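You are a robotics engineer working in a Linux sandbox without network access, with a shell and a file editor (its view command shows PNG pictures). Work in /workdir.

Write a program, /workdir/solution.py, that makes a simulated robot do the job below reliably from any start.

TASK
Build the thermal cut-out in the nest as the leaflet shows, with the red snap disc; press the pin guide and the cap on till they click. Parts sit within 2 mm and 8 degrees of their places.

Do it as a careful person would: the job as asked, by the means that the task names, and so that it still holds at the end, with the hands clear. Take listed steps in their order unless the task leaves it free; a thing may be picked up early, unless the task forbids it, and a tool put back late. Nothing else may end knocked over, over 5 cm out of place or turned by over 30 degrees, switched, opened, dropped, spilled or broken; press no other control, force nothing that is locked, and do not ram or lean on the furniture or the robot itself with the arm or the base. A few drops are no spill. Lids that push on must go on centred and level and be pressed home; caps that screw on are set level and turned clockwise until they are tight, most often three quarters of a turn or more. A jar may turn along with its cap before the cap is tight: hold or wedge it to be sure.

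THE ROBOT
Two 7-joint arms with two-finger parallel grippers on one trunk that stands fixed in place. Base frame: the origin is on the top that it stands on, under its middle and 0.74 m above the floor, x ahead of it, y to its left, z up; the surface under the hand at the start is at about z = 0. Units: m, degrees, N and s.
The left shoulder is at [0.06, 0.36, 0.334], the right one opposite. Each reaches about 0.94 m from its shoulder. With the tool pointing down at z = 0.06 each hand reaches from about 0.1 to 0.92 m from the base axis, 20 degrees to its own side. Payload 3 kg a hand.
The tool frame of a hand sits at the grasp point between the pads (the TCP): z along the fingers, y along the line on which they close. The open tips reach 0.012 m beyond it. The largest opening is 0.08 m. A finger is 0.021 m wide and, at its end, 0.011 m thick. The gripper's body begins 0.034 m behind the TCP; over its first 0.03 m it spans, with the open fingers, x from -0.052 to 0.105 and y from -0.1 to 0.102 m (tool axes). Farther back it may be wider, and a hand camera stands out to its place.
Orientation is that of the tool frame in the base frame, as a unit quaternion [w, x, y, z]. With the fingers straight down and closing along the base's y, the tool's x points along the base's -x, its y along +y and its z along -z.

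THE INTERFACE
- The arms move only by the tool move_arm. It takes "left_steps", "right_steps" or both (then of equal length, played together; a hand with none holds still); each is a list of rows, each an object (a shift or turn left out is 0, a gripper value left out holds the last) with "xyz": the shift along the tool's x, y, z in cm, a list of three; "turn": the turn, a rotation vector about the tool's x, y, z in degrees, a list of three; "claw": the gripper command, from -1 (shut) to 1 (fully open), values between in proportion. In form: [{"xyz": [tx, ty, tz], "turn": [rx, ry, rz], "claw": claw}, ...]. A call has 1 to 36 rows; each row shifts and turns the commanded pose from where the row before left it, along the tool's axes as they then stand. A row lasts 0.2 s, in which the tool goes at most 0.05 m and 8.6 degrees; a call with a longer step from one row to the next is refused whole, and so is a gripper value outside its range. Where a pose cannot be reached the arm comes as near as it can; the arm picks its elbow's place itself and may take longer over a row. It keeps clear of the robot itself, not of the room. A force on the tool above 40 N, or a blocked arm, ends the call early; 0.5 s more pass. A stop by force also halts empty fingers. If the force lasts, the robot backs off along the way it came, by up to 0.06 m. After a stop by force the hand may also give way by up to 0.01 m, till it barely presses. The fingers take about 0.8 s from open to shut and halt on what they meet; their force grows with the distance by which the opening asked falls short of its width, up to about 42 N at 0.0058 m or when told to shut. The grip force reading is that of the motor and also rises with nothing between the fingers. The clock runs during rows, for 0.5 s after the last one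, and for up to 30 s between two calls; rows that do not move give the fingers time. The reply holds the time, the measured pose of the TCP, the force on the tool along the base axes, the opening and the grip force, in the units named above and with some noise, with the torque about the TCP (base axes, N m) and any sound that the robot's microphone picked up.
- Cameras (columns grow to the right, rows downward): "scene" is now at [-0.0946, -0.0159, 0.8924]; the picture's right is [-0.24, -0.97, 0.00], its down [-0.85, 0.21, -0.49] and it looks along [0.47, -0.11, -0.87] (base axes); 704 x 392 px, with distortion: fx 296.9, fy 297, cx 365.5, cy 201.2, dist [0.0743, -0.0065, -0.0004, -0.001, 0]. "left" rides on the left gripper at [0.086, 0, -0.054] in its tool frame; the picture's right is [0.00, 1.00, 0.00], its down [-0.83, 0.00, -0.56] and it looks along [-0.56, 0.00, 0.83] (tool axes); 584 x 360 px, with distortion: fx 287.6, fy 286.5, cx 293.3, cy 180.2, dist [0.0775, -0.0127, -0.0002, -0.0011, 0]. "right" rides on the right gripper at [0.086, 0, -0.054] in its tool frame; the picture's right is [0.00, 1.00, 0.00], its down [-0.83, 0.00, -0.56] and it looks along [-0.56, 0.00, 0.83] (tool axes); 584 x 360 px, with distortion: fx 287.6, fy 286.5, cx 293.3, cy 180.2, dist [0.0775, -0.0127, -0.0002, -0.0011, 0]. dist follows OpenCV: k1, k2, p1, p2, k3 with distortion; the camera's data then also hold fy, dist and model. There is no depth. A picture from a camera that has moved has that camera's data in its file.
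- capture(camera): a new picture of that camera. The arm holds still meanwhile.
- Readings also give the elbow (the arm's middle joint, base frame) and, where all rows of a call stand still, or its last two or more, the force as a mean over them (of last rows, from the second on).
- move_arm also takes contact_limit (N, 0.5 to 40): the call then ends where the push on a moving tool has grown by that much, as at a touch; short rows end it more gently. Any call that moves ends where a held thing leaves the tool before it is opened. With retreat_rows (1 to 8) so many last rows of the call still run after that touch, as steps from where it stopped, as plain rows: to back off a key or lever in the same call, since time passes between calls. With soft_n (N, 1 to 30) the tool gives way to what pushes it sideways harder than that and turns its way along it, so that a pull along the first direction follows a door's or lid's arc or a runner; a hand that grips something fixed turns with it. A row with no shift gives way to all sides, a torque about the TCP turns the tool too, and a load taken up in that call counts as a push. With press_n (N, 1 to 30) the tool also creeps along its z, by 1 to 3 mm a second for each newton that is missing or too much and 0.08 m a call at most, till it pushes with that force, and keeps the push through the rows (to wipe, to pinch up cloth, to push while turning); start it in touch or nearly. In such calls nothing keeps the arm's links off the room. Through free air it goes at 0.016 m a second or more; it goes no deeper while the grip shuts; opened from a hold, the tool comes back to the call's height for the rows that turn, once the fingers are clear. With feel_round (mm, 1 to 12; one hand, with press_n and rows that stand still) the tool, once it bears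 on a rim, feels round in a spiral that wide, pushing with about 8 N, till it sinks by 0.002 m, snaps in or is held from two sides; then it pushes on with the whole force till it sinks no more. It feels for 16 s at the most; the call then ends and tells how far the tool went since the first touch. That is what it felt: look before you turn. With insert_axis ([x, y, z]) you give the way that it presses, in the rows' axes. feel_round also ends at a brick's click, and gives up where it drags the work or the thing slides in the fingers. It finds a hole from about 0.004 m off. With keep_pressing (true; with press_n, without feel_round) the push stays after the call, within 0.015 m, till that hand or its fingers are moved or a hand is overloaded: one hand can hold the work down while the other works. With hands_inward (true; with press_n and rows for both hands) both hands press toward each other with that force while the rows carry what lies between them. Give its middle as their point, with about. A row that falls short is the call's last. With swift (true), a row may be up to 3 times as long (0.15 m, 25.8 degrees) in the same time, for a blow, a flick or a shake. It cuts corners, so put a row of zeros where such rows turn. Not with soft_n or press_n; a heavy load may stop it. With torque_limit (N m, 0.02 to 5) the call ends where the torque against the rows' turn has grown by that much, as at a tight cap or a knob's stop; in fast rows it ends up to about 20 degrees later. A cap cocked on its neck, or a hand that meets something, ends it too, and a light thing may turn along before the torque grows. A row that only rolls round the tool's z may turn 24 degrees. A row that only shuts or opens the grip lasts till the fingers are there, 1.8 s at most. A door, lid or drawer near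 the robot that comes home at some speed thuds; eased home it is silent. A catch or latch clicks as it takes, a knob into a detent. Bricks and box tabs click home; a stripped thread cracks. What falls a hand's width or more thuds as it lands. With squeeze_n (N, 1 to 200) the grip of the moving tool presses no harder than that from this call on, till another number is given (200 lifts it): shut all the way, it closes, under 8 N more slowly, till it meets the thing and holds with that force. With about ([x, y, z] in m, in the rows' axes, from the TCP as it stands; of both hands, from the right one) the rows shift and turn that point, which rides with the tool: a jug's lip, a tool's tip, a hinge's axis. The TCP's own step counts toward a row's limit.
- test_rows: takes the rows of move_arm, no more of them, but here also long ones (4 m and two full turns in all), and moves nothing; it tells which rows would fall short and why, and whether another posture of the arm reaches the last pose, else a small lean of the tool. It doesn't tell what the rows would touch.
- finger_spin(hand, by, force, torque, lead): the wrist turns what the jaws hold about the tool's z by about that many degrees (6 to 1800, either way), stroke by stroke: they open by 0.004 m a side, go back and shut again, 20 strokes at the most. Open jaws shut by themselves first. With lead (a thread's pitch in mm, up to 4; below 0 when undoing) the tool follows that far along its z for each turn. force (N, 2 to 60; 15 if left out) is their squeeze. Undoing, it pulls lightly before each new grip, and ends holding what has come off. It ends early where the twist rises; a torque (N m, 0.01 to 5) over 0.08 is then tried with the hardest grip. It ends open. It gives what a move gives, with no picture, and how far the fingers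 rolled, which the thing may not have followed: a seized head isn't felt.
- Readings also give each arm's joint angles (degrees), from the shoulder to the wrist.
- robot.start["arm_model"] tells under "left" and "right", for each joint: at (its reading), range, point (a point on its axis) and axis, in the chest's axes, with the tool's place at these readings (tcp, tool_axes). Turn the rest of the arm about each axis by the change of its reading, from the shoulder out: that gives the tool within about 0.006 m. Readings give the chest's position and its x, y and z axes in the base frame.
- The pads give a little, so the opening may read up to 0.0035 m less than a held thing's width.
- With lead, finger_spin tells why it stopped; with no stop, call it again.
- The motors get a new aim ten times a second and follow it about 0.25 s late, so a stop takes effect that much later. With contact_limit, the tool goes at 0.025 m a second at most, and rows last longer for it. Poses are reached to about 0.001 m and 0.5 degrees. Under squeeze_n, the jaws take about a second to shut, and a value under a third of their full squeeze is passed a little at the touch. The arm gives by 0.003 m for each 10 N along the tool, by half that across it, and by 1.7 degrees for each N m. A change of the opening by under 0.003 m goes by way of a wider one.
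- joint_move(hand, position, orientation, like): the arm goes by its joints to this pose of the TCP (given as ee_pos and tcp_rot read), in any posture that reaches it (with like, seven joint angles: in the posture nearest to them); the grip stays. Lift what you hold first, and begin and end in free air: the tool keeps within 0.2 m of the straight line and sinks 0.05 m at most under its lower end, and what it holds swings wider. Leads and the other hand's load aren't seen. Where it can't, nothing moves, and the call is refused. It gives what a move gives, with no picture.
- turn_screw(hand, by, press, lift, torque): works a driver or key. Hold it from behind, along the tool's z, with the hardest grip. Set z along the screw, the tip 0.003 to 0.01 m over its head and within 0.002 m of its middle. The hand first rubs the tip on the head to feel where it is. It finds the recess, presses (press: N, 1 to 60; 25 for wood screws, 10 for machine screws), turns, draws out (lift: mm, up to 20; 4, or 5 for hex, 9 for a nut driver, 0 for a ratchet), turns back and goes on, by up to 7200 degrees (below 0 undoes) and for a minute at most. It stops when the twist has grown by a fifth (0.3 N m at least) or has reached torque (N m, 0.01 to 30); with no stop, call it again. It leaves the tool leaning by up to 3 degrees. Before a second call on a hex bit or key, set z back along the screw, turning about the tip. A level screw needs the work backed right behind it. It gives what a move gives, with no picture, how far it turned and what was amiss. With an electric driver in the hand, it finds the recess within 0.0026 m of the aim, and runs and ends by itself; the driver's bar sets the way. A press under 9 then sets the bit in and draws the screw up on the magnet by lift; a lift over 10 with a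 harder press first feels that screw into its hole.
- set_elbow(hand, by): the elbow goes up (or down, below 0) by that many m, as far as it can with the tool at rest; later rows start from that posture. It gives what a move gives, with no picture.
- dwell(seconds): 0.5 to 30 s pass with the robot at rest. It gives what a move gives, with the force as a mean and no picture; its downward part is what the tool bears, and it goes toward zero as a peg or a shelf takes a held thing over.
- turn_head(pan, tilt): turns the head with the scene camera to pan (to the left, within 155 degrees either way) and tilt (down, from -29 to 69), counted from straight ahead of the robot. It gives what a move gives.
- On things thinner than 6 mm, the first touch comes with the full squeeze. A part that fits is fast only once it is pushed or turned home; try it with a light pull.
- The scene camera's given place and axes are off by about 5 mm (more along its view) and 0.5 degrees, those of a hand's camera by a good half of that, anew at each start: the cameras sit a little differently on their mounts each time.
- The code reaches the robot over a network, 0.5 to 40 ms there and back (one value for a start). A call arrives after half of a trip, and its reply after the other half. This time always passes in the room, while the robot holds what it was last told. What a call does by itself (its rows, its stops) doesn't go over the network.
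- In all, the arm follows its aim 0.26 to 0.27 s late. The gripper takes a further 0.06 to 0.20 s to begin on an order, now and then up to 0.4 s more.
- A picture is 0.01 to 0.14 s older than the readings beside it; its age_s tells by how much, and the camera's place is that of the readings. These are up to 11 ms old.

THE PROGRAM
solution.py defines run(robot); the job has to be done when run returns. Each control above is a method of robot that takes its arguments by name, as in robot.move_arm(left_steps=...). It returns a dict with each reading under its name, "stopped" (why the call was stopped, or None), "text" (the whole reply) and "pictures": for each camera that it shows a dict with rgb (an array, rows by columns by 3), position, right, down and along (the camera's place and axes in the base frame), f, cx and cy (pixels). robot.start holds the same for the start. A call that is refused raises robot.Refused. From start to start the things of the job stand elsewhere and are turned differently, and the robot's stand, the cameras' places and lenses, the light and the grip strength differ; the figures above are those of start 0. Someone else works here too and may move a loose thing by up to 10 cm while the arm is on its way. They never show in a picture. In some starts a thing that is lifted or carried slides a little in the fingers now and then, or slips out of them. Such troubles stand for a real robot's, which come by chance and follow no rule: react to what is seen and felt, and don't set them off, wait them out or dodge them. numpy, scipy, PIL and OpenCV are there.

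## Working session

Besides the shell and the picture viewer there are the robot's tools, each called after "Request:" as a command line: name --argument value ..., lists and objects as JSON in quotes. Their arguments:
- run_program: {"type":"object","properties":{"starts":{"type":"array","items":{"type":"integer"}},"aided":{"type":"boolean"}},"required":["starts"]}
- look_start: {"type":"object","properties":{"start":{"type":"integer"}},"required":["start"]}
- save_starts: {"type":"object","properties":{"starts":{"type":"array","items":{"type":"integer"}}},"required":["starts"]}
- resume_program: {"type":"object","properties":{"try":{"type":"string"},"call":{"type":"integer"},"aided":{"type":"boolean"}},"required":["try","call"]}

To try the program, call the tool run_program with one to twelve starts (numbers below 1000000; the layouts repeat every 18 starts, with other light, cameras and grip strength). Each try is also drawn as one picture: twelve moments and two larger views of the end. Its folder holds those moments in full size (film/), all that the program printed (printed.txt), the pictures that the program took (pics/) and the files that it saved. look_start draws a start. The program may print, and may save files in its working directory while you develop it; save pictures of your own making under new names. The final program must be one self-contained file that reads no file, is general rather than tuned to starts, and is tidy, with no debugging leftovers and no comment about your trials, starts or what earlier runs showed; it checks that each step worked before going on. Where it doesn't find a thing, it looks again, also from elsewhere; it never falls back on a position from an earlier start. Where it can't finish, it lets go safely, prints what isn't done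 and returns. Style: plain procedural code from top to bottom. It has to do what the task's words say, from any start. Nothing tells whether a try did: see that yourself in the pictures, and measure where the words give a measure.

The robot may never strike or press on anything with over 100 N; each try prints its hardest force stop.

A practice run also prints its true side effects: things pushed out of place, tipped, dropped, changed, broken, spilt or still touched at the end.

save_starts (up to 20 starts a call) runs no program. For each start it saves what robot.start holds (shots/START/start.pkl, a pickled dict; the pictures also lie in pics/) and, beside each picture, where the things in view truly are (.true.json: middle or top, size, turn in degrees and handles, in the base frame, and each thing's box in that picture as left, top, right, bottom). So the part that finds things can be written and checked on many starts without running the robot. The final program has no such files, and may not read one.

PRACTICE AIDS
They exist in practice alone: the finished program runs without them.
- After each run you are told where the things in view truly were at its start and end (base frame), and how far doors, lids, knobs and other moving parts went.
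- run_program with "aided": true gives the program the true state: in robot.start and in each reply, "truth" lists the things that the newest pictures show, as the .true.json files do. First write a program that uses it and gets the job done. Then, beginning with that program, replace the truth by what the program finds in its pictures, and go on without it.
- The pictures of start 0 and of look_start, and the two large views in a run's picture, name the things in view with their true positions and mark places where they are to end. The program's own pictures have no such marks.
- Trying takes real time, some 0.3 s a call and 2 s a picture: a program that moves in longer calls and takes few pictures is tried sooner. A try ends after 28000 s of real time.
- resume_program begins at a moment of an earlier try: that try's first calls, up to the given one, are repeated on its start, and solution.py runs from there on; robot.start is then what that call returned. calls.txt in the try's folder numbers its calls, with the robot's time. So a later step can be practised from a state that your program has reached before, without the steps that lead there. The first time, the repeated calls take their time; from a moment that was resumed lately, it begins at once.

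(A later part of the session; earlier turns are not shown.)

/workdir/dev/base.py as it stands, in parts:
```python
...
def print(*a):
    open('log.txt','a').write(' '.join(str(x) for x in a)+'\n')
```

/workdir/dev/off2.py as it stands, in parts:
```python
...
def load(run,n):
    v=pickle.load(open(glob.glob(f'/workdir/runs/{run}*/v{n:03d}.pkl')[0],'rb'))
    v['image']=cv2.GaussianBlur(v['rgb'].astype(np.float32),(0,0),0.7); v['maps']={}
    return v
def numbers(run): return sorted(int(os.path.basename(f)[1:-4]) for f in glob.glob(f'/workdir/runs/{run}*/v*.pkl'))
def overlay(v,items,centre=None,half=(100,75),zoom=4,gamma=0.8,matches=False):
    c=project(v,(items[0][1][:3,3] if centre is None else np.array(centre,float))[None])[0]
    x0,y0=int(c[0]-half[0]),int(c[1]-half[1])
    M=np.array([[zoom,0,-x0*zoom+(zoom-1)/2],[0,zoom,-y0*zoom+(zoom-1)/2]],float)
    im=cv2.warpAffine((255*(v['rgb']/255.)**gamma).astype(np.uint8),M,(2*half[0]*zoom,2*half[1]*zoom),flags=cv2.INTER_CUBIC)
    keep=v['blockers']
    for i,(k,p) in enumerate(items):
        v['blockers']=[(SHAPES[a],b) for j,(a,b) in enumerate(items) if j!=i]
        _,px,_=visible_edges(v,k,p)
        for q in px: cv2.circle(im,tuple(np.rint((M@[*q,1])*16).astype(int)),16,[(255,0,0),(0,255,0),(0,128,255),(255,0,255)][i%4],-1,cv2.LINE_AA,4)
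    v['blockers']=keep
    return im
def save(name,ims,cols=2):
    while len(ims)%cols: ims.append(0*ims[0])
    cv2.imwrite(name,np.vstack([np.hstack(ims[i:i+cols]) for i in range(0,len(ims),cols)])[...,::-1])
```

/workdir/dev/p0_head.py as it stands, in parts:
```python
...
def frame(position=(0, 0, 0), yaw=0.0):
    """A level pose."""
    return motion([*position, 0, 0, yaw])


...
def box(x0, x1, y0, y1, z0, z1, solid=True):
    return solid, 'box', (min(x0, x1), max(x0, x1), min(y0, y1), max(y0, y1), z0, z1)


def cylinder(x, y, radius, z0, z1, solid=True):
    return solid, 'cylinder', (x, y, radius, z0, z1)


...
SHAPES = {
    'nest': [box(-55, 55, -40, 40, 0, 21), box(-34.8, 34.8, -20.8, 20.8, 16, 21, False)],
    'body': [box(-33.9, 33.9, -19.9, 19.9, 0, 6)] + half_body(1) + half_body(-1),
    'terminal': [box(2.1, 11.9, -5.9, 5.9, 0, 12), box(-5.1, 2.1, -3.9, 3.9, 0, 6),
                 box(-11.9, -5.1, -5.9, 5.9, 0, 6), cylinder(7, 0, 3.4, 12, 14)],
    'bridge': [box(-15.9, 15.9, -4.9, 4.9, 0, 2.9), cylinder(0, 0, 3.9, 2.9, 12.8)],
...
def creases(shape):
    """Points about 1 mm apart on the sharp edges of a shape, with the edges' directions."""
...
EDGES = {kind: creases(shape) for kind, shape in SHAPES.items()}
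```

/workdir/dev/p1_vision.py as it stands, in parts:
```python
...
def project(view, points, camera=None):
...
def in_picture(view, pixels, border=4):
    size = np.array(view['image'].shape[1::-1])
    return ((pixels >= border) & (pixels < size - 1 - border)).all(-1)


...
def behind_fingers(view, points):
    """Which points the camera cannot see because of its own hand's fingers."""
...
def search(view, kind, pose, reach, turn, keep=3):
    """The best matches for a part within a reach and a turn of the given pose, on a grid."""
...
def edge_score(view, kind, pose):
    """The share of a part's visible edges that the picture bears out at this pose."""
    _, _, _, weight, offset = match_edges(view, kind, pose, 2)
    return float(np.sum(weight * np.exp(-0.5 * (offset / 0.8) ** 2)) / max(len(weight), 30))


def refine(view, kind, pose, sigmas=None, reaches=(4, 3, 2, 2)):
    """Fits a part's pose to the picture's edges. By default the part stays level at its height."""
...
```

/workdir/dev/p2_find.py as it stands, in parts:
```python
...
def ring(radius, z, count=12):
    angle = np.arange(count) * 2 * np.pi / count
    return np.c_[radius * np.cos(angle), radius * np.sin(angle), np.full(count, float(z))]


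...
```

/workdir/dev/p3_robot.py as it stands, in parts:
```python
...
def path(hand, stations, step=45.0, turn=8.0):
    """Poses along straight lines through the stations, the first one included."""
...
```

View /workdir/m1.png

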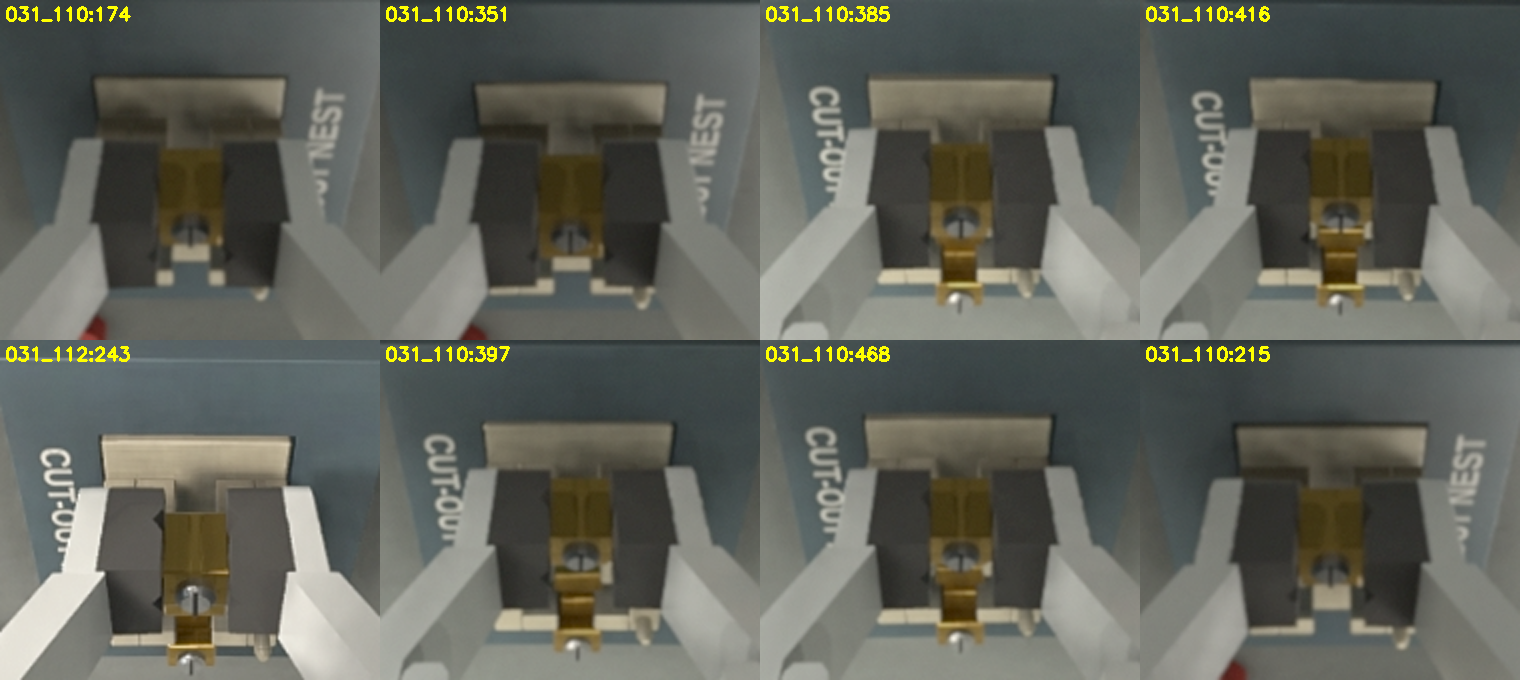

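```bash
cd /workdir; cat > dev/t19.py <<'E'
import glob,re,sys
for pat in sys.argv[1:]:
  for d in sorted(glob.glob(f'runs/{pat}*')):
    try: L=open(d+'/log.txt').read().split('\n')
    except: continue
    kind=None
    for l in L:
        m=re.search(r'\] gripped (\w+)',l)
        if m: kind=m[1]; out=[]; g=l; tr=None
        m=re.search(r'truth \w+ \[(.*?)\] tilt (\d+) yaw (\S+)',l)
        if m and kind and tr is None: tr=(m[1].split(),m[2],m[3])
        m=re.search(r'\] held',l)
        if m and kind: out.append(None)
        m=re.search(r'lowered \[.*?\] \[(.*?)\]',l)
        if m and kind: v=[float(x) for x in m[1].split()]; out[-1]='%.1f,%.1f:%.1f'%(v[0],v[1],-v[2])
        end=re.search(r'\] (placed|set down|LOST) ',l)
        if end and kind:
            if kind=='terminal' and len(out)>2: print(d[5:],g[:5],tr,end[1],' | '.join(o for o in out if o))
            kind=None
E
python3 dev/t19.py 018 02 03
```

```text
018_start4 [182  (['1.84', '0.63', '-0.15'], '0', '-1.16') set down -0.2,0.0:10.3 | 0.4,0.1:10.3 | -0.1,0.3:10.2 | 0.0,-0.9:11.9 | -0.6,-0.6:11.2 | 0.2,-0.4:10.5 | -0.9,0.3:11.8 | 0.8,0.3:11.8 | -0.3,0.6:12.4 | 0.4,-0.1:10.3 | 0.8,-1.2:10.3 | -1.5,0.2:13.0
018_start6 [136  (['0.28', '-0.28', '-0.15'], '0', '0.32') placed 0.6,-1.0:12.3 | -0.6,0.8:12.0 | 0.1,-0.7:0.3
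024_start15 [369  (['0.23', '0.24', '-2.24'], '0', '-0.35') set down -0.6,0.1:2.3 | 0.6,-0.4:1.9 | -0.4,0.2:2.0 | 0.2,0.4:13.4 | -1.2,-0.4:13.8 | 0.2,-0.7:13.9 | 0.1,0.3:1.8 | -0.8,-0.6:13.3
025_start46 [140  (['0.36', '0.22', '-1.'], '1', '-0.49') placed 0.1,1.1:12.3 | 0.2,0.1:12.3 | -0.1,-0.5:0.9
027_start50 [228  (['-0.49', '-0.24', '0.26'], '0', '0.08') set down 1.6,-0.5:11.7 | 1.6,-0.5:11.8 | 1.2,-0.3:11.6 | 0.7,-0.7:11.9 | 2.0,-0.1:11.1 | 1.3,-0.0:11.4 | 1.3,-0.1:11.4 | 1.7,0.2:11.4 | 1.4,-0.3:11.2 | 0.7,0.2:11.1 | 0.9,-0.4:11.3 | 1.7,-0.5:11.0
027_start50 [397  (['1.13', '-0.14', '-0.18'], '0', '0.49') set down -0.5,0.4:10.2 | 0.7,-0.4:12.1 | 0.0,-0.3:10.6 | -0.1,0.3:11.5 | 0.4,0.5:11.5 | -1.0,-0.4:10.3 | 0.2,-0.7:10.5 | -0.9,0.1:11.6 | 1.1,0.0:11.8 | -0.8,-1.4:10.2 | -0.1,-0.5:11.2 | 0.4,0.0:11.8
028_start43 [158  (['0.87', '0.2', '-0.29'], '0', '0.16') placed 0.2,-0.0:9.4 | -0.7,-0.0:10.1 | 0.8,0.8:9.6 | -0.3,-0.3:11.8 | -0.3,0.5:-0.4
029_start43 [139  (['1.17', '-0.11', '0.22'], '0', '0.32') set down -1.0,0.3:11.0 | 0.3,-1.1:13.2 | -0.2,0.5:1.6 | -0.5,0.1:10.7 | 0.7,0.1:13.1 | -0.1,0.2:1.6 | 0.5,-0.3:13.1 | -0.6,-1.0:10.5 | -0.8,-1.2:10.5 | -0.1,-1.2:12.4 | -0.1,0.0:12.8 | 0.6,0.5:13.3
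029_start47 [169  (['0.34', '-0.14', '0.23'], '0', '0.35') placed 0.3,-0.1:10.2 | 0.1,0.1:10.2 | -0.2,-0.1:-0.1
029_start52 [199  (['0.56', '0.05', '-2.'], '5', '0.00') set down -0.3,-0.9:13.0 | 0.0,-0.7:2.7 | -1.3,0.2:13.4 | 0.0,-0.1:2.6 | -0.1,0.6:2.6 | 0.0,0.2:2.9 | 1.0,-0.1:2.5 | -0.6,-0.1:13.6 | 0.6,-0.2:2.5 | -0.1,0.8:2.7 | 0.3,0.6:6.5
031_start110 [169  (['0.73', '-0.54', '-1.23'], '3', '-0.08') LOST 0.2,-0.1:9.5 | -0.2,-0.3:9.6 | 0.2,0.4:9.5 | -0.7,0.2:9.8 | 1.0,-0.1:13.8 | -0.3,-0.0:9.5 | 0.3,-1.0:9.6 | 0.2,0.5:9.6 | -0.8,-0.7:12.6 | -0.5,0.5:9.7 | 1.2,0.6:13.6 | 0.3,-0.7:9.8
031_start110 [380  (['0.06', '0.24', '-1.62'], '5', '-0.40') set down -0.0,0.5:10.5 | -0.4,-0.6:13.5 | 0.2,-0.4:8.7 | 0.0,-0.2:5.3 | 0.2,0.1:5.4 | -0.2,-0.1:9.0 | -0.4,-0.0:8.7 | 0.5,-0.1:14.3 | 1.0,0.6:14.3 | -0.9,0.3:8.9 | 0.9,-0.1:14.7 | -0.5,1.0:13.7
031_start111 [145  (['0.05', '-0.38', '0.09'], '0', '-0.16') placed -0.6,1.3:12.0 | -0.5,0.1:11.8 | 0.9,0.2:-0.1
031_start113 [143  (['0.05', '-0.44', '0.11'], '0', '-0.16') placed 0.3,-1.2:11.9 | -1.2,1.0:12.0 | 1.4,-0.8:0.1
```

```bash
cd /workdir; cat > dev/t20.py <<'E'
import sys,glob,pickle,os
run=sys.argv[1].replace('_','_start'); names=sys.argv[2].split(',')
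last={}
for f in sorted(glob.glob(f'runs/{run}/v*.pkl'),key=lambda f:int(os.path.basename(f)[1:-4])):
    v=pickle.load(open(f,'rb')); n=int(os.path.basename(f)[1:-4])
    s=[(t['name'].split()[-1],[round(1000*c) for c in t['centre']],t['yaw'],t['tilt'],[round(1000*z) for z in t['foot_top_z']]) for t in v['truth'] or [] if any(k in t['name'] for k in names) and (len(sys.argv)<4 or t['centre'][2]>0.02)]
    if s and s!=last: print(n,*s)
    last=s or last
E
python3 dev/t20.py 031_115 bridge,terminal,red,guide 1 | cut -c1-330; grep -n "placed\|lowered" runs/031_start115/log.txt | cut -c1-150
```

```text
140 ('block', [299, 38, 47], -90.0, 0, [40, 54])
148 ('block', [299, 39, 29], -90.0, 0, [22, 37])
195 ('block', [299, 39, 29], -90.0, 0, [22, 37]) ('block', [299, 81, 47], 90.0, 0, [40, 54])
203 ('block', [299, 39, 29], -90.0, 0, [22, 37]) ('block', [300, 82, 29], 89.0, 0, [22, 37])
226 ('block', [299, 39, 29], -90.0, 0, [22, 37]) ('block', [300, 82, 29], 89.0, 0, [22, 37]) ('bridge', [299, 62, 47], 90.0, 2, [40, 54])
232 ('block', [299, 39, 29], -90.0, 0, [22, 37]) ('block', [300, 82, 29], 89.0, 0, [22, 37]) ('bridge', [299, 61, 44], 89.0, 2, [36, 51])
246 ('block', [299, 39, 29], -90.0, 0, [22, 37]) ('block', [300, 82, 29], 89.0, 0, [22, 37]) ('bridge', [300, 61, 36], 90.0, 4, [28, 44])
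269 ('block', [299, 39, 29], -90.0, 0, [22, 37]) ('block', [300, 82, 29], 89.0, 0, [22, 37]) ('bridge', [300, 61, 36], 90.0, 4, [28, 44]) ('guide', [300, 62, 51], -90.0, 0, [44, 57])
292 ('block', [299, 39, 29], -90.0, 0, [22, 37]) ('block', [300, 81, 29], 89.0, 0, [22, 37]) ('bridge', [299, 61, 36], 90.0, 4, [28, 44]) ('guide', [300, 60, 40], -90.0, 0, [34, 47])
313 ('block', [299, 39, 29], -90.0, 0, [22, 37]) ('block', [300, 81, 29], 89.0, 0, [22, 37]) ('bridge', [299, 61, 36], 90.0, 4, [28, 44]) ('disc', [300, 60, 55], -59.0, 0, [51, 59]) ('guide', [300, 60, 40], -90.0, 0, [34, 47])
322 ('block', [299, 39, 29], -90.0, 0, [22, 37]) ('block', [300, 81, 29], 89.0, 0, [22, 37]) ('bridge', [300, 61, 36], 90.0, 4, [28, 44]) ('disc', [299, 60, 47], -59.0, 2, [42, 51]) ('guide', [300, 60, 40], -90.0, 0, [34, 47])
364 ('block', [299, 39, 29], -90.0, 0, [22, 37]) ('block', [300, 82, 29], 89.0, 0, [22, 37]) ('bridge', [300, 61, 36], 90.0, 4, [28, 44]) ('disc', [300, 60, 47], -59.0, 2, [42, 51]) ('guide', [300, 60, 40], -90.0, 0, [34, 47])
18:[112 161s 213w] lowered [0. 0.] [-0.23 -0.06 -0.2   0.17  0.13  0.25] [0.3, 0.4, 0.2]
19:[117 167s 218w] placed body [299.24  60.5   16.   -90.59   0.  ] [-0.23 -0.48  0.    0.    0.   -0.52] 0.64
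31:[143 200s 250w] lowered [0. 0.] [ 0.14 -0.53  0.1   0.16  0.04  0.12] [0.1, -0.1, 1.4]
32:[148 206s 256w] placed terminal [299.18  38.59  22.   -90.77   0.  ] [-0.04 -0.5   0.    0.    0.   -0.24] 0.69
53:[198 267s 307w] lowered [0. 0.] [-0.15 -0.09  0.4  -0.13 -0.26 -0.05] [-0.5, 0.3, -0.2]
54:[203 272s 311w] placed terminal [299.48  81.34  22.    89.08   0.  ] [-0.4   0.06  0.    0.    0.   -0.06] 0.61
68:[228 306s 340w] lowered [0. 0.] [ 0.26 -0.39 -1.7  -0.4  -0.27  0.  ] [0.5, -0.7, 0.4]
69:[229 307s 341w] lowered [0. 0.] [ 0.16 -0.39 -1.5  -0.4  -0.27  0.  ] [-0.1, -0.8, 0.8]
74:[240 318s 350w] lowered [-0.2  0.2] [ 0.18  0.72 -1.5  -0.07  0.21  0.15] [-0.1, -0.2, 0.3]
75:[241 320s 351w] lowered [-0.2  0.2] [ 0.08  0.72 -1.3  -0.07  0.21  0.15] [0.2, -0.1, 1.4]
76:[246 325s 355w] placed bridge [299.75  59.51  28.    90.54   0.  ] [-0.58 -0.42  0.    0.    0.    1.42] 0.66
89:[277 360s 388w] lowered [0. 0.] [-0.48 -0.06 -0.5  -0.31  0.07  0.17] [0.3, 0.1, 0.5]
92:[292 380s 404w] placed guide [298.87  60.77  34.   -90.4    0.  ] [-0.55 -0.61  0.    0.    0.    0.08] 0.64
103:[316 404s 427w] lowered [0. 0.] [ 0.24  0.29 -0.7  -0.12 -0.03 -0.04] [0.1, -0.1, 0.7]
104:[317 405s 428w] lowered [0. 0.] [ 0.25  0.07 -0.7  -0.12 -0.03 -0.13] [-0.5, -0.4, 1.5]
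105:[322 411s 432w] placed disc [298.8   59.59  42.   -30.34   0.  ] [ 0.18 -0.85  0.    0.    0.    0.  ] 0.63
117:[350 438s 455w] lowered [0. 0.] [ 0.28 -0.03 -4.5  -0.   -0.   -0.15] [-0.2, 0.8, 0.8]
118:[351 439s 456w] lowered [0. 0.] [ 0.28 -0.03 -4.5  -0.   -0.   -0.15] [-0.4, -0.4, 1.3]
122:[364 453s 469w] placed cap [299.28  60.45  42.    29.76   0.  ] [ 0.25 -0.37  0.    0.    0.   -0.  ] 0.76
```

```bash
cd /workdir; python3 - <<'E'
import sys; sys.path.insert(0,'dev')
from off2 import *
ims=[]
for run,n in (('031_start115',203),('031_start115',232),('031_start115',246),('031_start115',269)):
    v=load(run,n)
    ims.append(overlay(v,[],centre=(300,60,30),half=(95,65),zoom=4,gamma=0.7))
save('m1.png',ims,2)
E
sed -n '/^\[20[4-9] /,/^\[246 /p' runs/031_start115/log.txt | cut -c1-150
```

```text
[205 276s 314w] joint move right [-131.5, 68.7, 136.2, 151.4, -40.1, 90.1, 29.0]
[206 282s 318w]    now [-11.2, -46.5, 0.0, 155.1, -0.2, 71.4, -11.1]
[208 282s 319w] plan bridge left [ 408.08  244.14   19.1  -151.15    0.  ] cost 1.43
[213 290s 324w]    seen bridge [406.98 243.95   0.    28.12   0.  ] moved 1.11 score 0.81 0.81
[218 293s 329w] hover bridge [406.63 243.44   0.    27.96   0.  ] [-0.55 -0.29  0.    0.    0.   -0.16] 0.78
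[219 294s 329w]    settled 0 [-0.09 -0.2  -0.5   0.25 -0.06  0.17]
[220 296s 330w]    settled 0 [-0.14 -0.12 -0.    0.25 -0.06  0.17]
[221 297s 331w] gripped bridge opening 6.60 [ 0.14  0.12 -0.1  -0.17  0.19 -0.17]
[226 302s 337w]    turned 1.06
[226 302s 337w] held bridge opening 6.60 sag 0.00 0.65
[226 302s 337w]    truth bridge [ 0.74 -0.05  0.3 ] tilt 2 yaw -0.25
[226 302s 337w] carrier [ 0.4   0.1   0.    0.    0.   -0.29] 0.71
[227 303s 338w]    settled 0 [-0.27  0.09  0.5   0.4   0.27 -0.  ]
[228 306s 340w] lowered [0. 0.] [ 0.26 -0.39 -1.7  -0.4  -0.27  0.  ] [0.5, -0.7, 0.4]
[229 307s 341w] lowered [0. 0.] [ 0.16 -0.39 -1.5  -0.4  -0.27  0.  ] [-0.1, -0.8, 0.8]
[232 309s 343w]    turned -1.28
[232 309s 343w] held bridge opening 6.60 sag -0.50 0.67
[232 309s 343w]    truth bridge [0.59 0.05 0.5 ] tilt 2 yaw 1.17
[239 316s 348w]    settled 5 [-0.08 -0.42 -0.    0.07 -0.21 -0.15]
[240 318s 350w] lowered [-0.2  0.2] [ 0.18  0.72 -1.5  -0.07  0.21  0.15] [-0.1, -0.2, 0.3]
[241 320s 351w] lowered [-0.2  0.2] [ 0.08  0.72 -1.3  -0.07  0.21  0.15] [0.2, -0.1, 1.4]
[246 325s 355w] placed bridge [299.75  59.51  28.    90.54   0.  ] [-0.58 -0.42  0.    0.    0.    1.42] 0.66
```

View /workdir/m1.png

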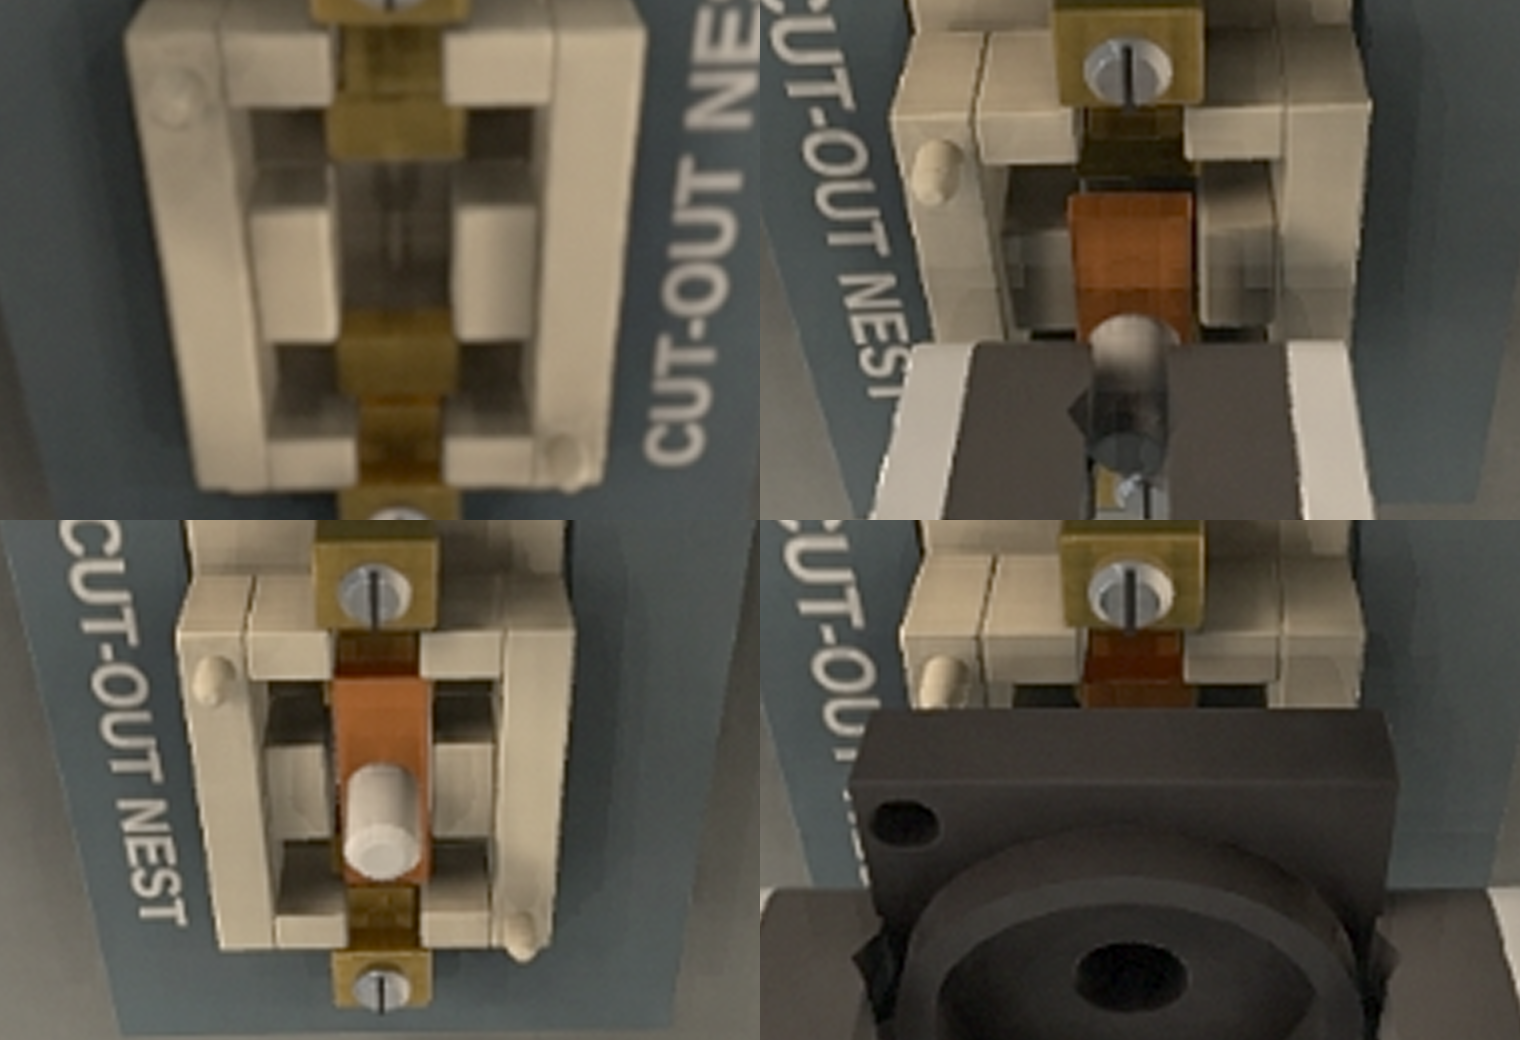

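```bash
cd /workdir; cat > dev/t21.py <<'E'
import sys,glob,pickle,os,re
import numpy as np
for pat in sys.argv[1:]:
  for d in sorted(glob.glob(f'runs/{pat}*')):
    try: L=open(d+'/log.txt').read().split('\n')
    except: continue
    kind=None; lows=[]
    for l in L:
        m=re.search(r'\] gripped (\w+)',l)
        if m: kind=m[1]; lows=[]; tr=''
        m=re.search(r'truth bridge \[(.*?)\] tilt (\d+) yaw (\S+)',l)
        if m: tr=m[1].split()+[m[2],m[3]]
        m=re.search(r'lowered \[.*?\] \[(.*?)\]',l)
        if m: v=[float(x) for x in m[1].split()]; lows.append('%.1f,%.1f:%.1f'%(v[0],v[1],-v[2]))
        m=re.search(r'^\[(\d+) .*\] placed bridge',l)
        if m:
            v=pickle.load(open(d+'/v%03d.pkl'%int(m[1]),'rb'))
            T={t['name']:t for t in v['truth'] or []}
            if 'contact bridge' in T:
                b,c=T['contact bridge'],T['ceramic body']
                print(d[5:].replace('start',''),'off',np.round(1000*(np.array(b['centre'])-c['centre']))[:2],'yaw',(b['yaw']-c['yaw']+90)%180-90,'tilt',b['tilt'],b['foot_top_z'],'inhand',*tr,'|',*lows)
E
python3 dev/t21.py 018 02 03
```

```text
018_1 off [0. 1.] yaw 1.0 tilt 4 [0.028, 0.044] inhand 0.63 0.61 0.4 0 1.37 | -0.2,0.3:1.6 -0.5,0.2:1.1
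018_12 off [0. 0.] yaw -1.0 tilt 0 [0.028, 0.042] inhand 0.4 -0.43 -0.9 0 0.36 | 0.4,0.1:0.5
018_4 off [0. 1.] yaw 1.0 tilt 0 [0.028, 0.042] inhand 0.7 0.32 -0.4 0 0.61 | 0.0,0.3:-0.0
018_6 off [0. 0.] yaw 1.0 tilt 4 [0.028, 0.044] inhand 0.67 0.43 -0.6 0 0.65 | 0.0,-0.3:1.5 -0.2,-0.3:1.1
018_8 off [0. 0.] yaw 0.0 tilt 0 [0.028, 0.042] inhand -0.09 0.03 0. 0 1.02 | -0.1,-0.7:-0.5
018_9 off [0. 0.] yaw 2.0 tilt 4 [0.028, 0.044] inhand 0.99 -0.42 -0.3 0 0.70 | 0.5,-0.7:4.5 0.0,0.5:1.1
024_15 off [1. 1.] yaw 1.0 tilt 0 [0.028, 0.042] inhand 0.18 -0.44 -0.7 1 0.58 | 0.7,0.5:0.4
024_17 off [0. 0.] yaw -2.0 tilt 4 [0.028, 0.044] inhand -1.07 0.5 -0.5 1 -1.39 | -0.3,-0.4:1.5 -0.4,-0.5:1.3
025_43 off [ 0. -1.] yaw -1.0 tilt 0 [0.028, 0.042] inhand 0.18 0.26 -0.5 1 -0.07 | -0.6,-0.6:0.1
025_46 off [0. 1.] yaw 1.0 tilt 0 [0.028, 0.042] inhand 1.21 0.42 -0.29 1 1.66 | 0.1,0.9:3.0 0.3,0.2:-0.1
025_47 off [0. 0.] yaw -1.0 tilt 0 [0.028, 0.042] inhand -0.49 -0.5 0.7 0 -1.07 | -0.6,0.1:3.3 -0.6,0.1:3.2 -0.5,0.1:-0.5
025_49 off [0. 0.] yaw 0.0 tilt 0 [0.028, 0.042] inhand -0.82 -0.4 -0.6 0 -0.29 | -0.2,0.2:-0.1
025_50 off [ 0. -1.] yaw -1.0 tilt 0 [0.028, 0.042] inhand -0.87 -0.26 0.2 1 -0.61 | 0.5,-0.3:3.2 0.4,0.1:-0.0
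025_52 off [0. 0.] yaw -2.0 tilt 0 [0.028, 0.042] inhand 0.63 -0.25 -0.4 1 -1.55 | 0.1,-0.3:1.3 0.0,-0.3:0.1
027_47 off [0. 0.] yaw 0.0 tilt 0 [0.028, 0.042] inhand -0.58 -0.26 0.5 0 0.19 | -0.5,-0.1:-0.1
027_50 off [0. 0.] yaw 0.0 tilt 0 [0.028, 0.042] inhand -0.24 0.08 0.4 1 -0.37 | -0.0,-0.6:-0.4
027_65 off [0. 0.] yaw 0.0 tilt 0 [0.028, 0.042] inhand -1.22 -0.78 -0.5 1 -0.19 | -0.5,-0.3:-0.5
028_43 off [0. 0.] yaw 0.0 tilt 0 [0.028, 0.042] inhand 0.57 0.45 0.6 1 0.65 | 0.7,-1.3:3.6 0.7,-1.3:3.6 0.1,0.9:-0.3
028_46 off [-1.  1.] yaw 0.0 tilt 0 [0.028, 0.042] inhand 1.3 -0.06 0.2 0 0.64 | 0.4,0.2:0.1
028_47 off [0. 1.] yaw -1.0 tilt 0 [0.028, 0.042] inhand -1.08 -0.42 -0.1 1 -0.16 | -0.2,0.2:0.1
028_52 off [0. 0.] yaw -1.0 tilt 0 [0.028, 0.042] inhand 0.18 0.29 -0.1 1 -0.68 | 0.4,-0.2:0.1
028_65 off [0. 1.] yaw 3.0 tilt 0 [0.028, 0.042] inhand -0.57 -0.33 -0.1 1 2.60 | 0.9,0.0:-0.1
028_83 off [1. 0.] yaw 0.0 tilt 0 [0.028, 0.042] inhand -0.91 -0.12 -0.5 1 0.08 | 0.4,0.9:0.2
029_43 off [0. 1.] yaw 0.0 tilt 4 [0.028, 0.044] inhand 1.35 0.21 -0.3 2 -0.71 | 0.1,-0.9:0.5
029_46 off [0. 1.] yaw 0.0 tilt 0 [0.028, 0.042] inhand 0.39 0.45 -0.1 1 -0.09 | 0.3,0.5:5.0 0.3,1.0:-0.3
029_47 off [-1.  1.] yaw 0.0 tilt 0 [0.028, 0.042] inhand -0.77 0.33 -0.3 0 -0.03 | 0.2,-0.2:-0.0
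029_52 off [0. 0.] yaw -1.0 tilt 0 [0.028, 0.042] inhand 0.73 -0.24 0.01 1 -0.23 | 0.3,0.1:0.0
029_65 off [0. 0.] yaw 1.0 tilt 0 [0.028, 0.042] inhand -0.25 0.08 -0.4 0 0.75 | -0.4,-0.4:-0.1
030_36 off [0. 0.] yaw -1.0 tilt 4 [0.028, 0.044] inhand -1.13 -0.4 -0.2 0 -0.24 | 0.1,0.2:1.0 0.3,0.2:1.0
030_39 off [0. 0.] yaw 1.0 tilt 0 [0.028, 0.042] inhand -0.47 -0.43 -0.1 1 0.27 | -0.5,-0.2:-0.1
030_41 off [0. 0.] yaw 0.0 tilt 0 [0.028, 0.042] inhand -0.44 0.12 0.1 0 -0.07 | -0.6,-0.8:0.2
031_108 off [0. 0.] yaw -1.0 tilt 0 [0.028, 0.042] inhand -1.34 -0.15 0.4 1 -1.02 | 0.2,0.2:-0.1
031_109 off [0. 1.] yaw 0.0 tilt 0 [0.028, 0.042] inhand 0.33 -0.03 -0.2 1 -0.82 | 0.2,-0.2:1.3 0.7,-0.5:-0.2
031_110 off [-1.  0.] yaw 1.0 tilt 0 [0.028, 0.042] inhand -0.43 -0.37 -0.1 0 0.50 | -0.2,0.1:-0.0
031_111 off [-1.  0.] yaw 0.0 tilt 0 [0.028, 0.042] inhand 0.45 0.14 -0.2 1 0.11 | -0.3,1.1:-0.2
031_112 off [0. 1.] yaw 1.0 tilt 0 [0.028, 0.042] inhand 0.36 0.23 -0.5 1 1.34 | -0.4,-0.2:1.3 0.5,0.0:-0.0
031_113 off [0. 1.] yaw 0.0 tilt 0 [0.028, 0.042] inhand -0.37 -0.51 -0.4 1 -0.09 | -1.5,0.4:2.7 -1.3,1.0:1.9 -1.5,1.1:0.2
031_114 off [0. 0.] yaw -2.0 tilt 0 [0.028, 0.042] inhand -0.28 -0.31 0.4 1 -2.90 | 0.5,-0.1:1.8 -0.5,-0.1:-0.0
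031_115 off [0. 0.] yaw 0.0 tilt 4 [0.028, 0.044] inhand 0.59 0.05 0.5 2 1.17 | 0.3,-0.4:1.7 0.2,-0.4:1.5 0.2,0.7:1.5 0.1,0.7:1.3
031_116 off [1. 0.] yaw 0.0 tilt 0 [0.028, 0.042] inhand 0.9 0.39 -1.1 0 0.49 | 0.4,-0.0:-0.0
```

```bash
cd /workdir; python3 - <<'E'
import sys; sys.path.insert(0,'dev')
from off2 import *
import re
c=[]
for d in sorted(glob.glob('runs/031*')+glob.glob('runs/025*')):
    run=d.split('/')[1]
    for n in numbers(run):
        v=pickle.load(open(d+'/v%03d.pkl'%n,'rb'))
        for t in v['truth'] or []:
            if t['name']=='terminal block' and t['centre'][2]<0.01 and t['tilt']==0:
                p=np.array(t['centre'])*1000; ray=v['camera'][:3,3]-p; dist=np.linalg.norm(ray)
                side=abs(np.array([-np.sin(np.radians(t['yaw'])),np.cos(np.radians(t['yaw'])),0])@ray)/dist
                if in_picture(v,project(v,p[None]),40)[0] and not behind_fingers(v,p[None]+ring(14,0)).any(): c.append((side/dist,run,n,p,t['yaw']))
c.sort(key=lambda e:-e[0])
ims=[]
for s,run,n,p,yaw in c[:9]:
    v=load(run,n); print(run,n,round(s*100,2))
    ims.append(overlay(v,[],centre=p,half=(42,30),zoom=6,gamma=0.7))
save('m1.png',ims,3)
E
```

```text
Traceback (most recent call last):
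  File "<stdin>", line 13, in <module>
  File "p1_vision", line 30, in in_picture
KeyError: 'image'
```

View /workdir/m1.png

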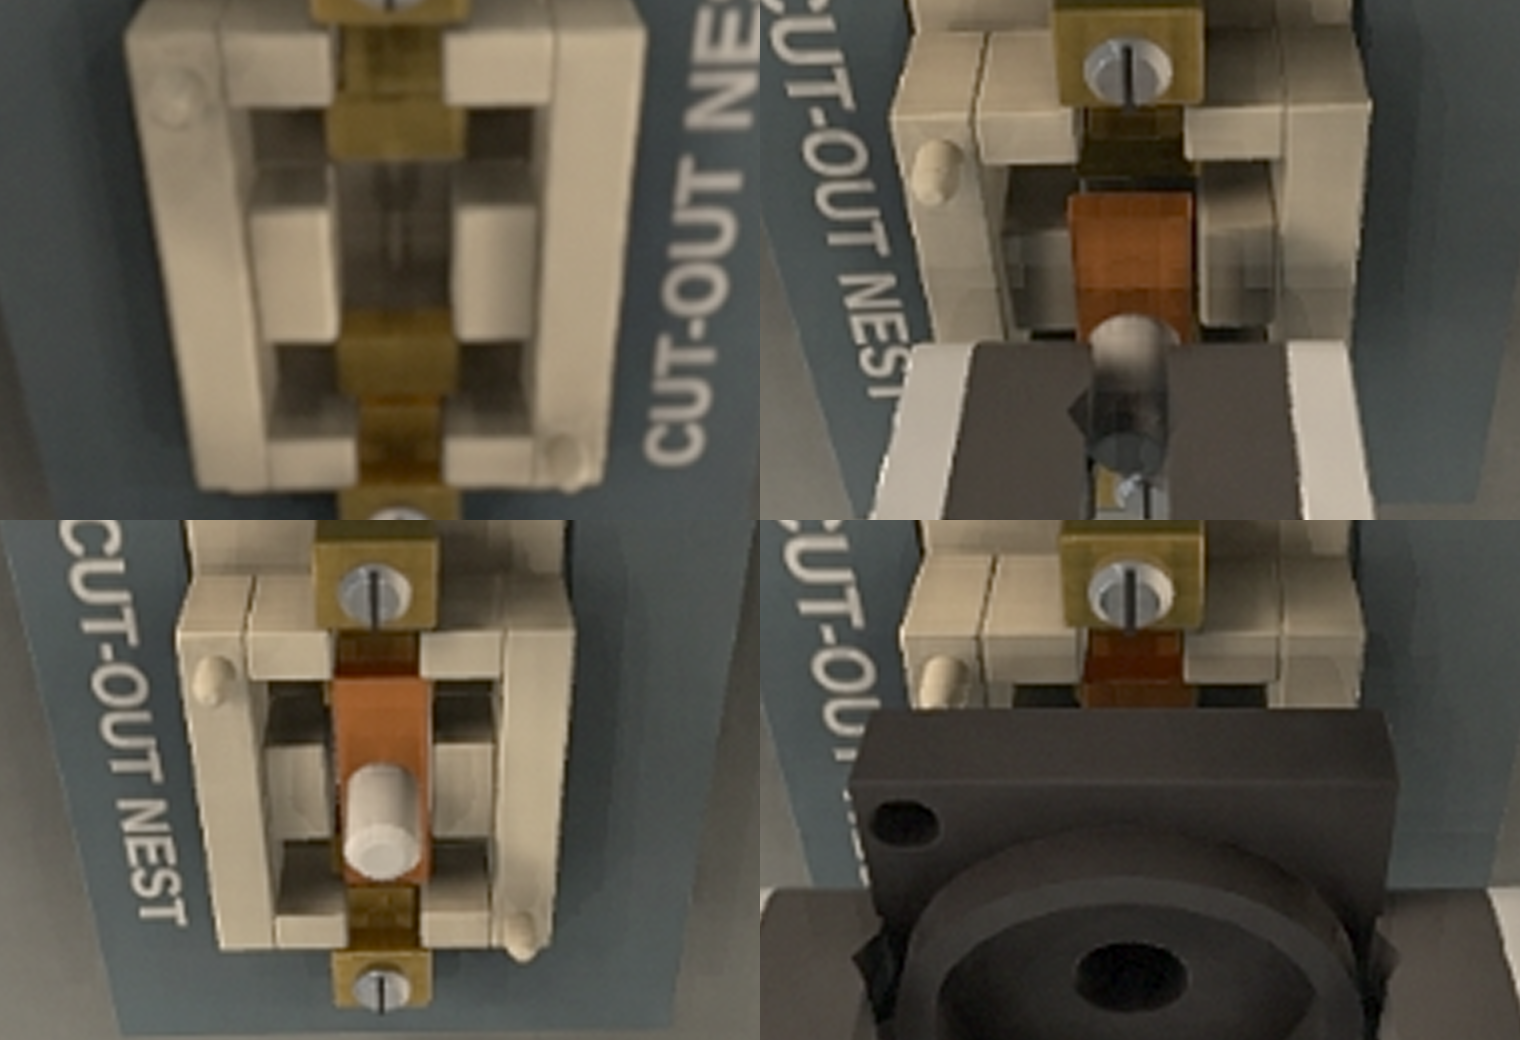

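```bash
cd /workdir; python3 - <<'E'
import sys; sys.path.insert(0,'dev')
from off2 import *
import re
c=[]
for d in sorted(glob.glob('runs/031*')+glob.glob('runs/025*')):
    run=d.split('/')[1]
    for n in numbers(run):
        v=pickle.load(open(d+'/v%03d.pkl'%n,'rb')); v['image']=v['rgb']
        for t in v['truth'] or []:
            if t['name']=='terminal block' and t['centre'][2]<0.01 and t['tilt']==0:
                p=np.array(t['centre'])*1000; ray=v['camera'][:3,3]-p; dist=np.linalg.norm(ray)
                side=abs(np.array([-np.sin(np.radians(t['yaw'])),np.cos(np.radians(t['yaw'])),0])@ray)/dist
                if in_picture(v,project(v,p[None]),40)[0] and not behind_fingers(v,p[None]+ring(14,0)).any(): c.append((side/dist,run,n,p,t['yaw']))
c.sort(key=lambda e:-e[0])
ims=[]
for s,run,n,p,yaw in c[:6]:
    v=load(run,n); print(run,n,round(s*100,2))
    ims.append(overlay(v,[],centre=p,half=(42,30),zoom=5,gamma=0.7))
save('m1.png',ims,3)
E
```

```text
031_start115 162 0.61
025_start50 165 0.58
031_start112 198 0.49
025_start49 282 0.45
025_start49 289 0.41
031_start113 39 0.38
```

View /workdir/m1.png

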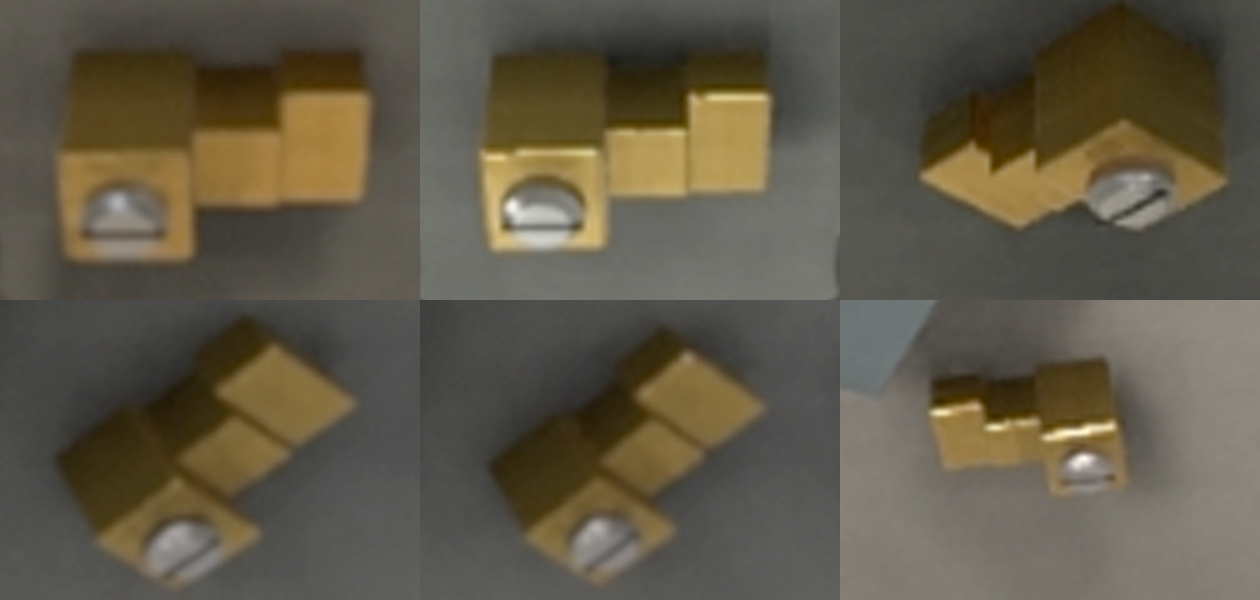

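```bash
cd /workdir; cat > dev/t22.py <<'E'
import sys; sys.path.insert(0,'dev')
from off2 import *
c=[]
for d in sorted(glob.glob('runs/031*')+glob.glob('runs/025*')+glob.glob('runs/030*')):
    run=d.split('/')[1]
    for n in numbers(run):
        v=pickle.load(open(d+'/v%03d.pkl'%n,'rb')); v['image']=v['rgb']
        for t in v['truth'] or []:
            if t['name']=='terminal block' and t['centre'][2]<0.01 and t['tilt']==0:
                p=np.array(t['centre'])*1000; ray=v['camera'][:3,3]-p; dist=np.linalg.norm(ray)
                if dist<215 and in_picture(v,project(v,p[None]),40)[0] and not behind_fingers(v,p[None]+ring(10,0)).any(): c.append((dist,run,n,p,t['yaw']))
c.sort(key=lambda e:e[0]); c=c[:40]; print(len(c),c[0][0],c[-1][0])
V=[(load(run,n),frame((*p[:2],0),yaw)) for _,run,n,p,yaw in c]
for v,_ in V: v['blockers']=[]
def setshape(P):
    SHAPES['terminal']=[box(P['b0'],P['b1'],-P['bw'],P['bw'],0,P['bh']),box(P['n0'],P['b0'],-P['nw'],P['nw'],0,P['nh']),box(P['h0'],P['n0'],-P['hw'],P['hw'],0,P['hh']),cylinder(P['sx'],0,P['sr'],P['bh'],P['sh'])]
    EDGES['terminal']=creases(SHAPES['terminal'])
P=dict(b0=2.1,b1=11.9,bw=5.9,bh=12,n0=-5.1,nw=3.9,nh=8,h0=-11.9,hw=5.9,hh=6,sx=7,sr=3.4,sh=14)
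for nh in (6,7,8,9):
    setshape(dict(P,nh=nh)); F=[refine(v,'terminal',p) for v,p in V]; print('nh',nh,np.mean([f[1] for f in F]).round(3))
for it in range(2):
    setshape(P); F=[refine(v,'terminal',p)[0] for v,p in V]
    for k in P:
        ds=np.array([-0.8,-0.4,0,0.4,0.8]); S=[]
        for dd in ds:
            setshape(dict(P,**{k:P[k]+dd})); S.append(np.mean([edge_score(v,'terminal',p) for (v,_),p in zip(V,F)]))
        a=np.polyfit(ds,S,2); P[k]=round(P[k]+float(np.clip(-a[1]/2/a[0],-.6,.6) if a[0]<0 else 0),2)
    print(P,max(S))
E
python3 dev/t22.py
```

```text
40 99.23124407631981 118.17566860636248
nh 6 0.682
nh 7 0.659
nh 8 0.696
nh 9 0.666
{'b0': 2.13, 'b1': 11.93, 'bw': 5.92, 'bh': 12.03, 'n0': -5.03, 'nw': 4.0, 'nh': 8.02, 'h0': -11.7, 'hw': 5.93, 'hh': 5.9, 'sx': 6.98, 'sr': 3.29, 'sh': 13.93} 0.7053812074964771
{'b0': 2.16, 'b1': 11.98, 'bw': 5.93, 'bh': 12.02, 'n0': -4.95, 'nw': 4.05, 'nh': 7.99, 'h0': -11.66, 'hw': 5.95, 'hh': 5.83, 'sx': 6.99, 'sr': 3.21, 'sh': 13.9} 0.6977508210587033
```

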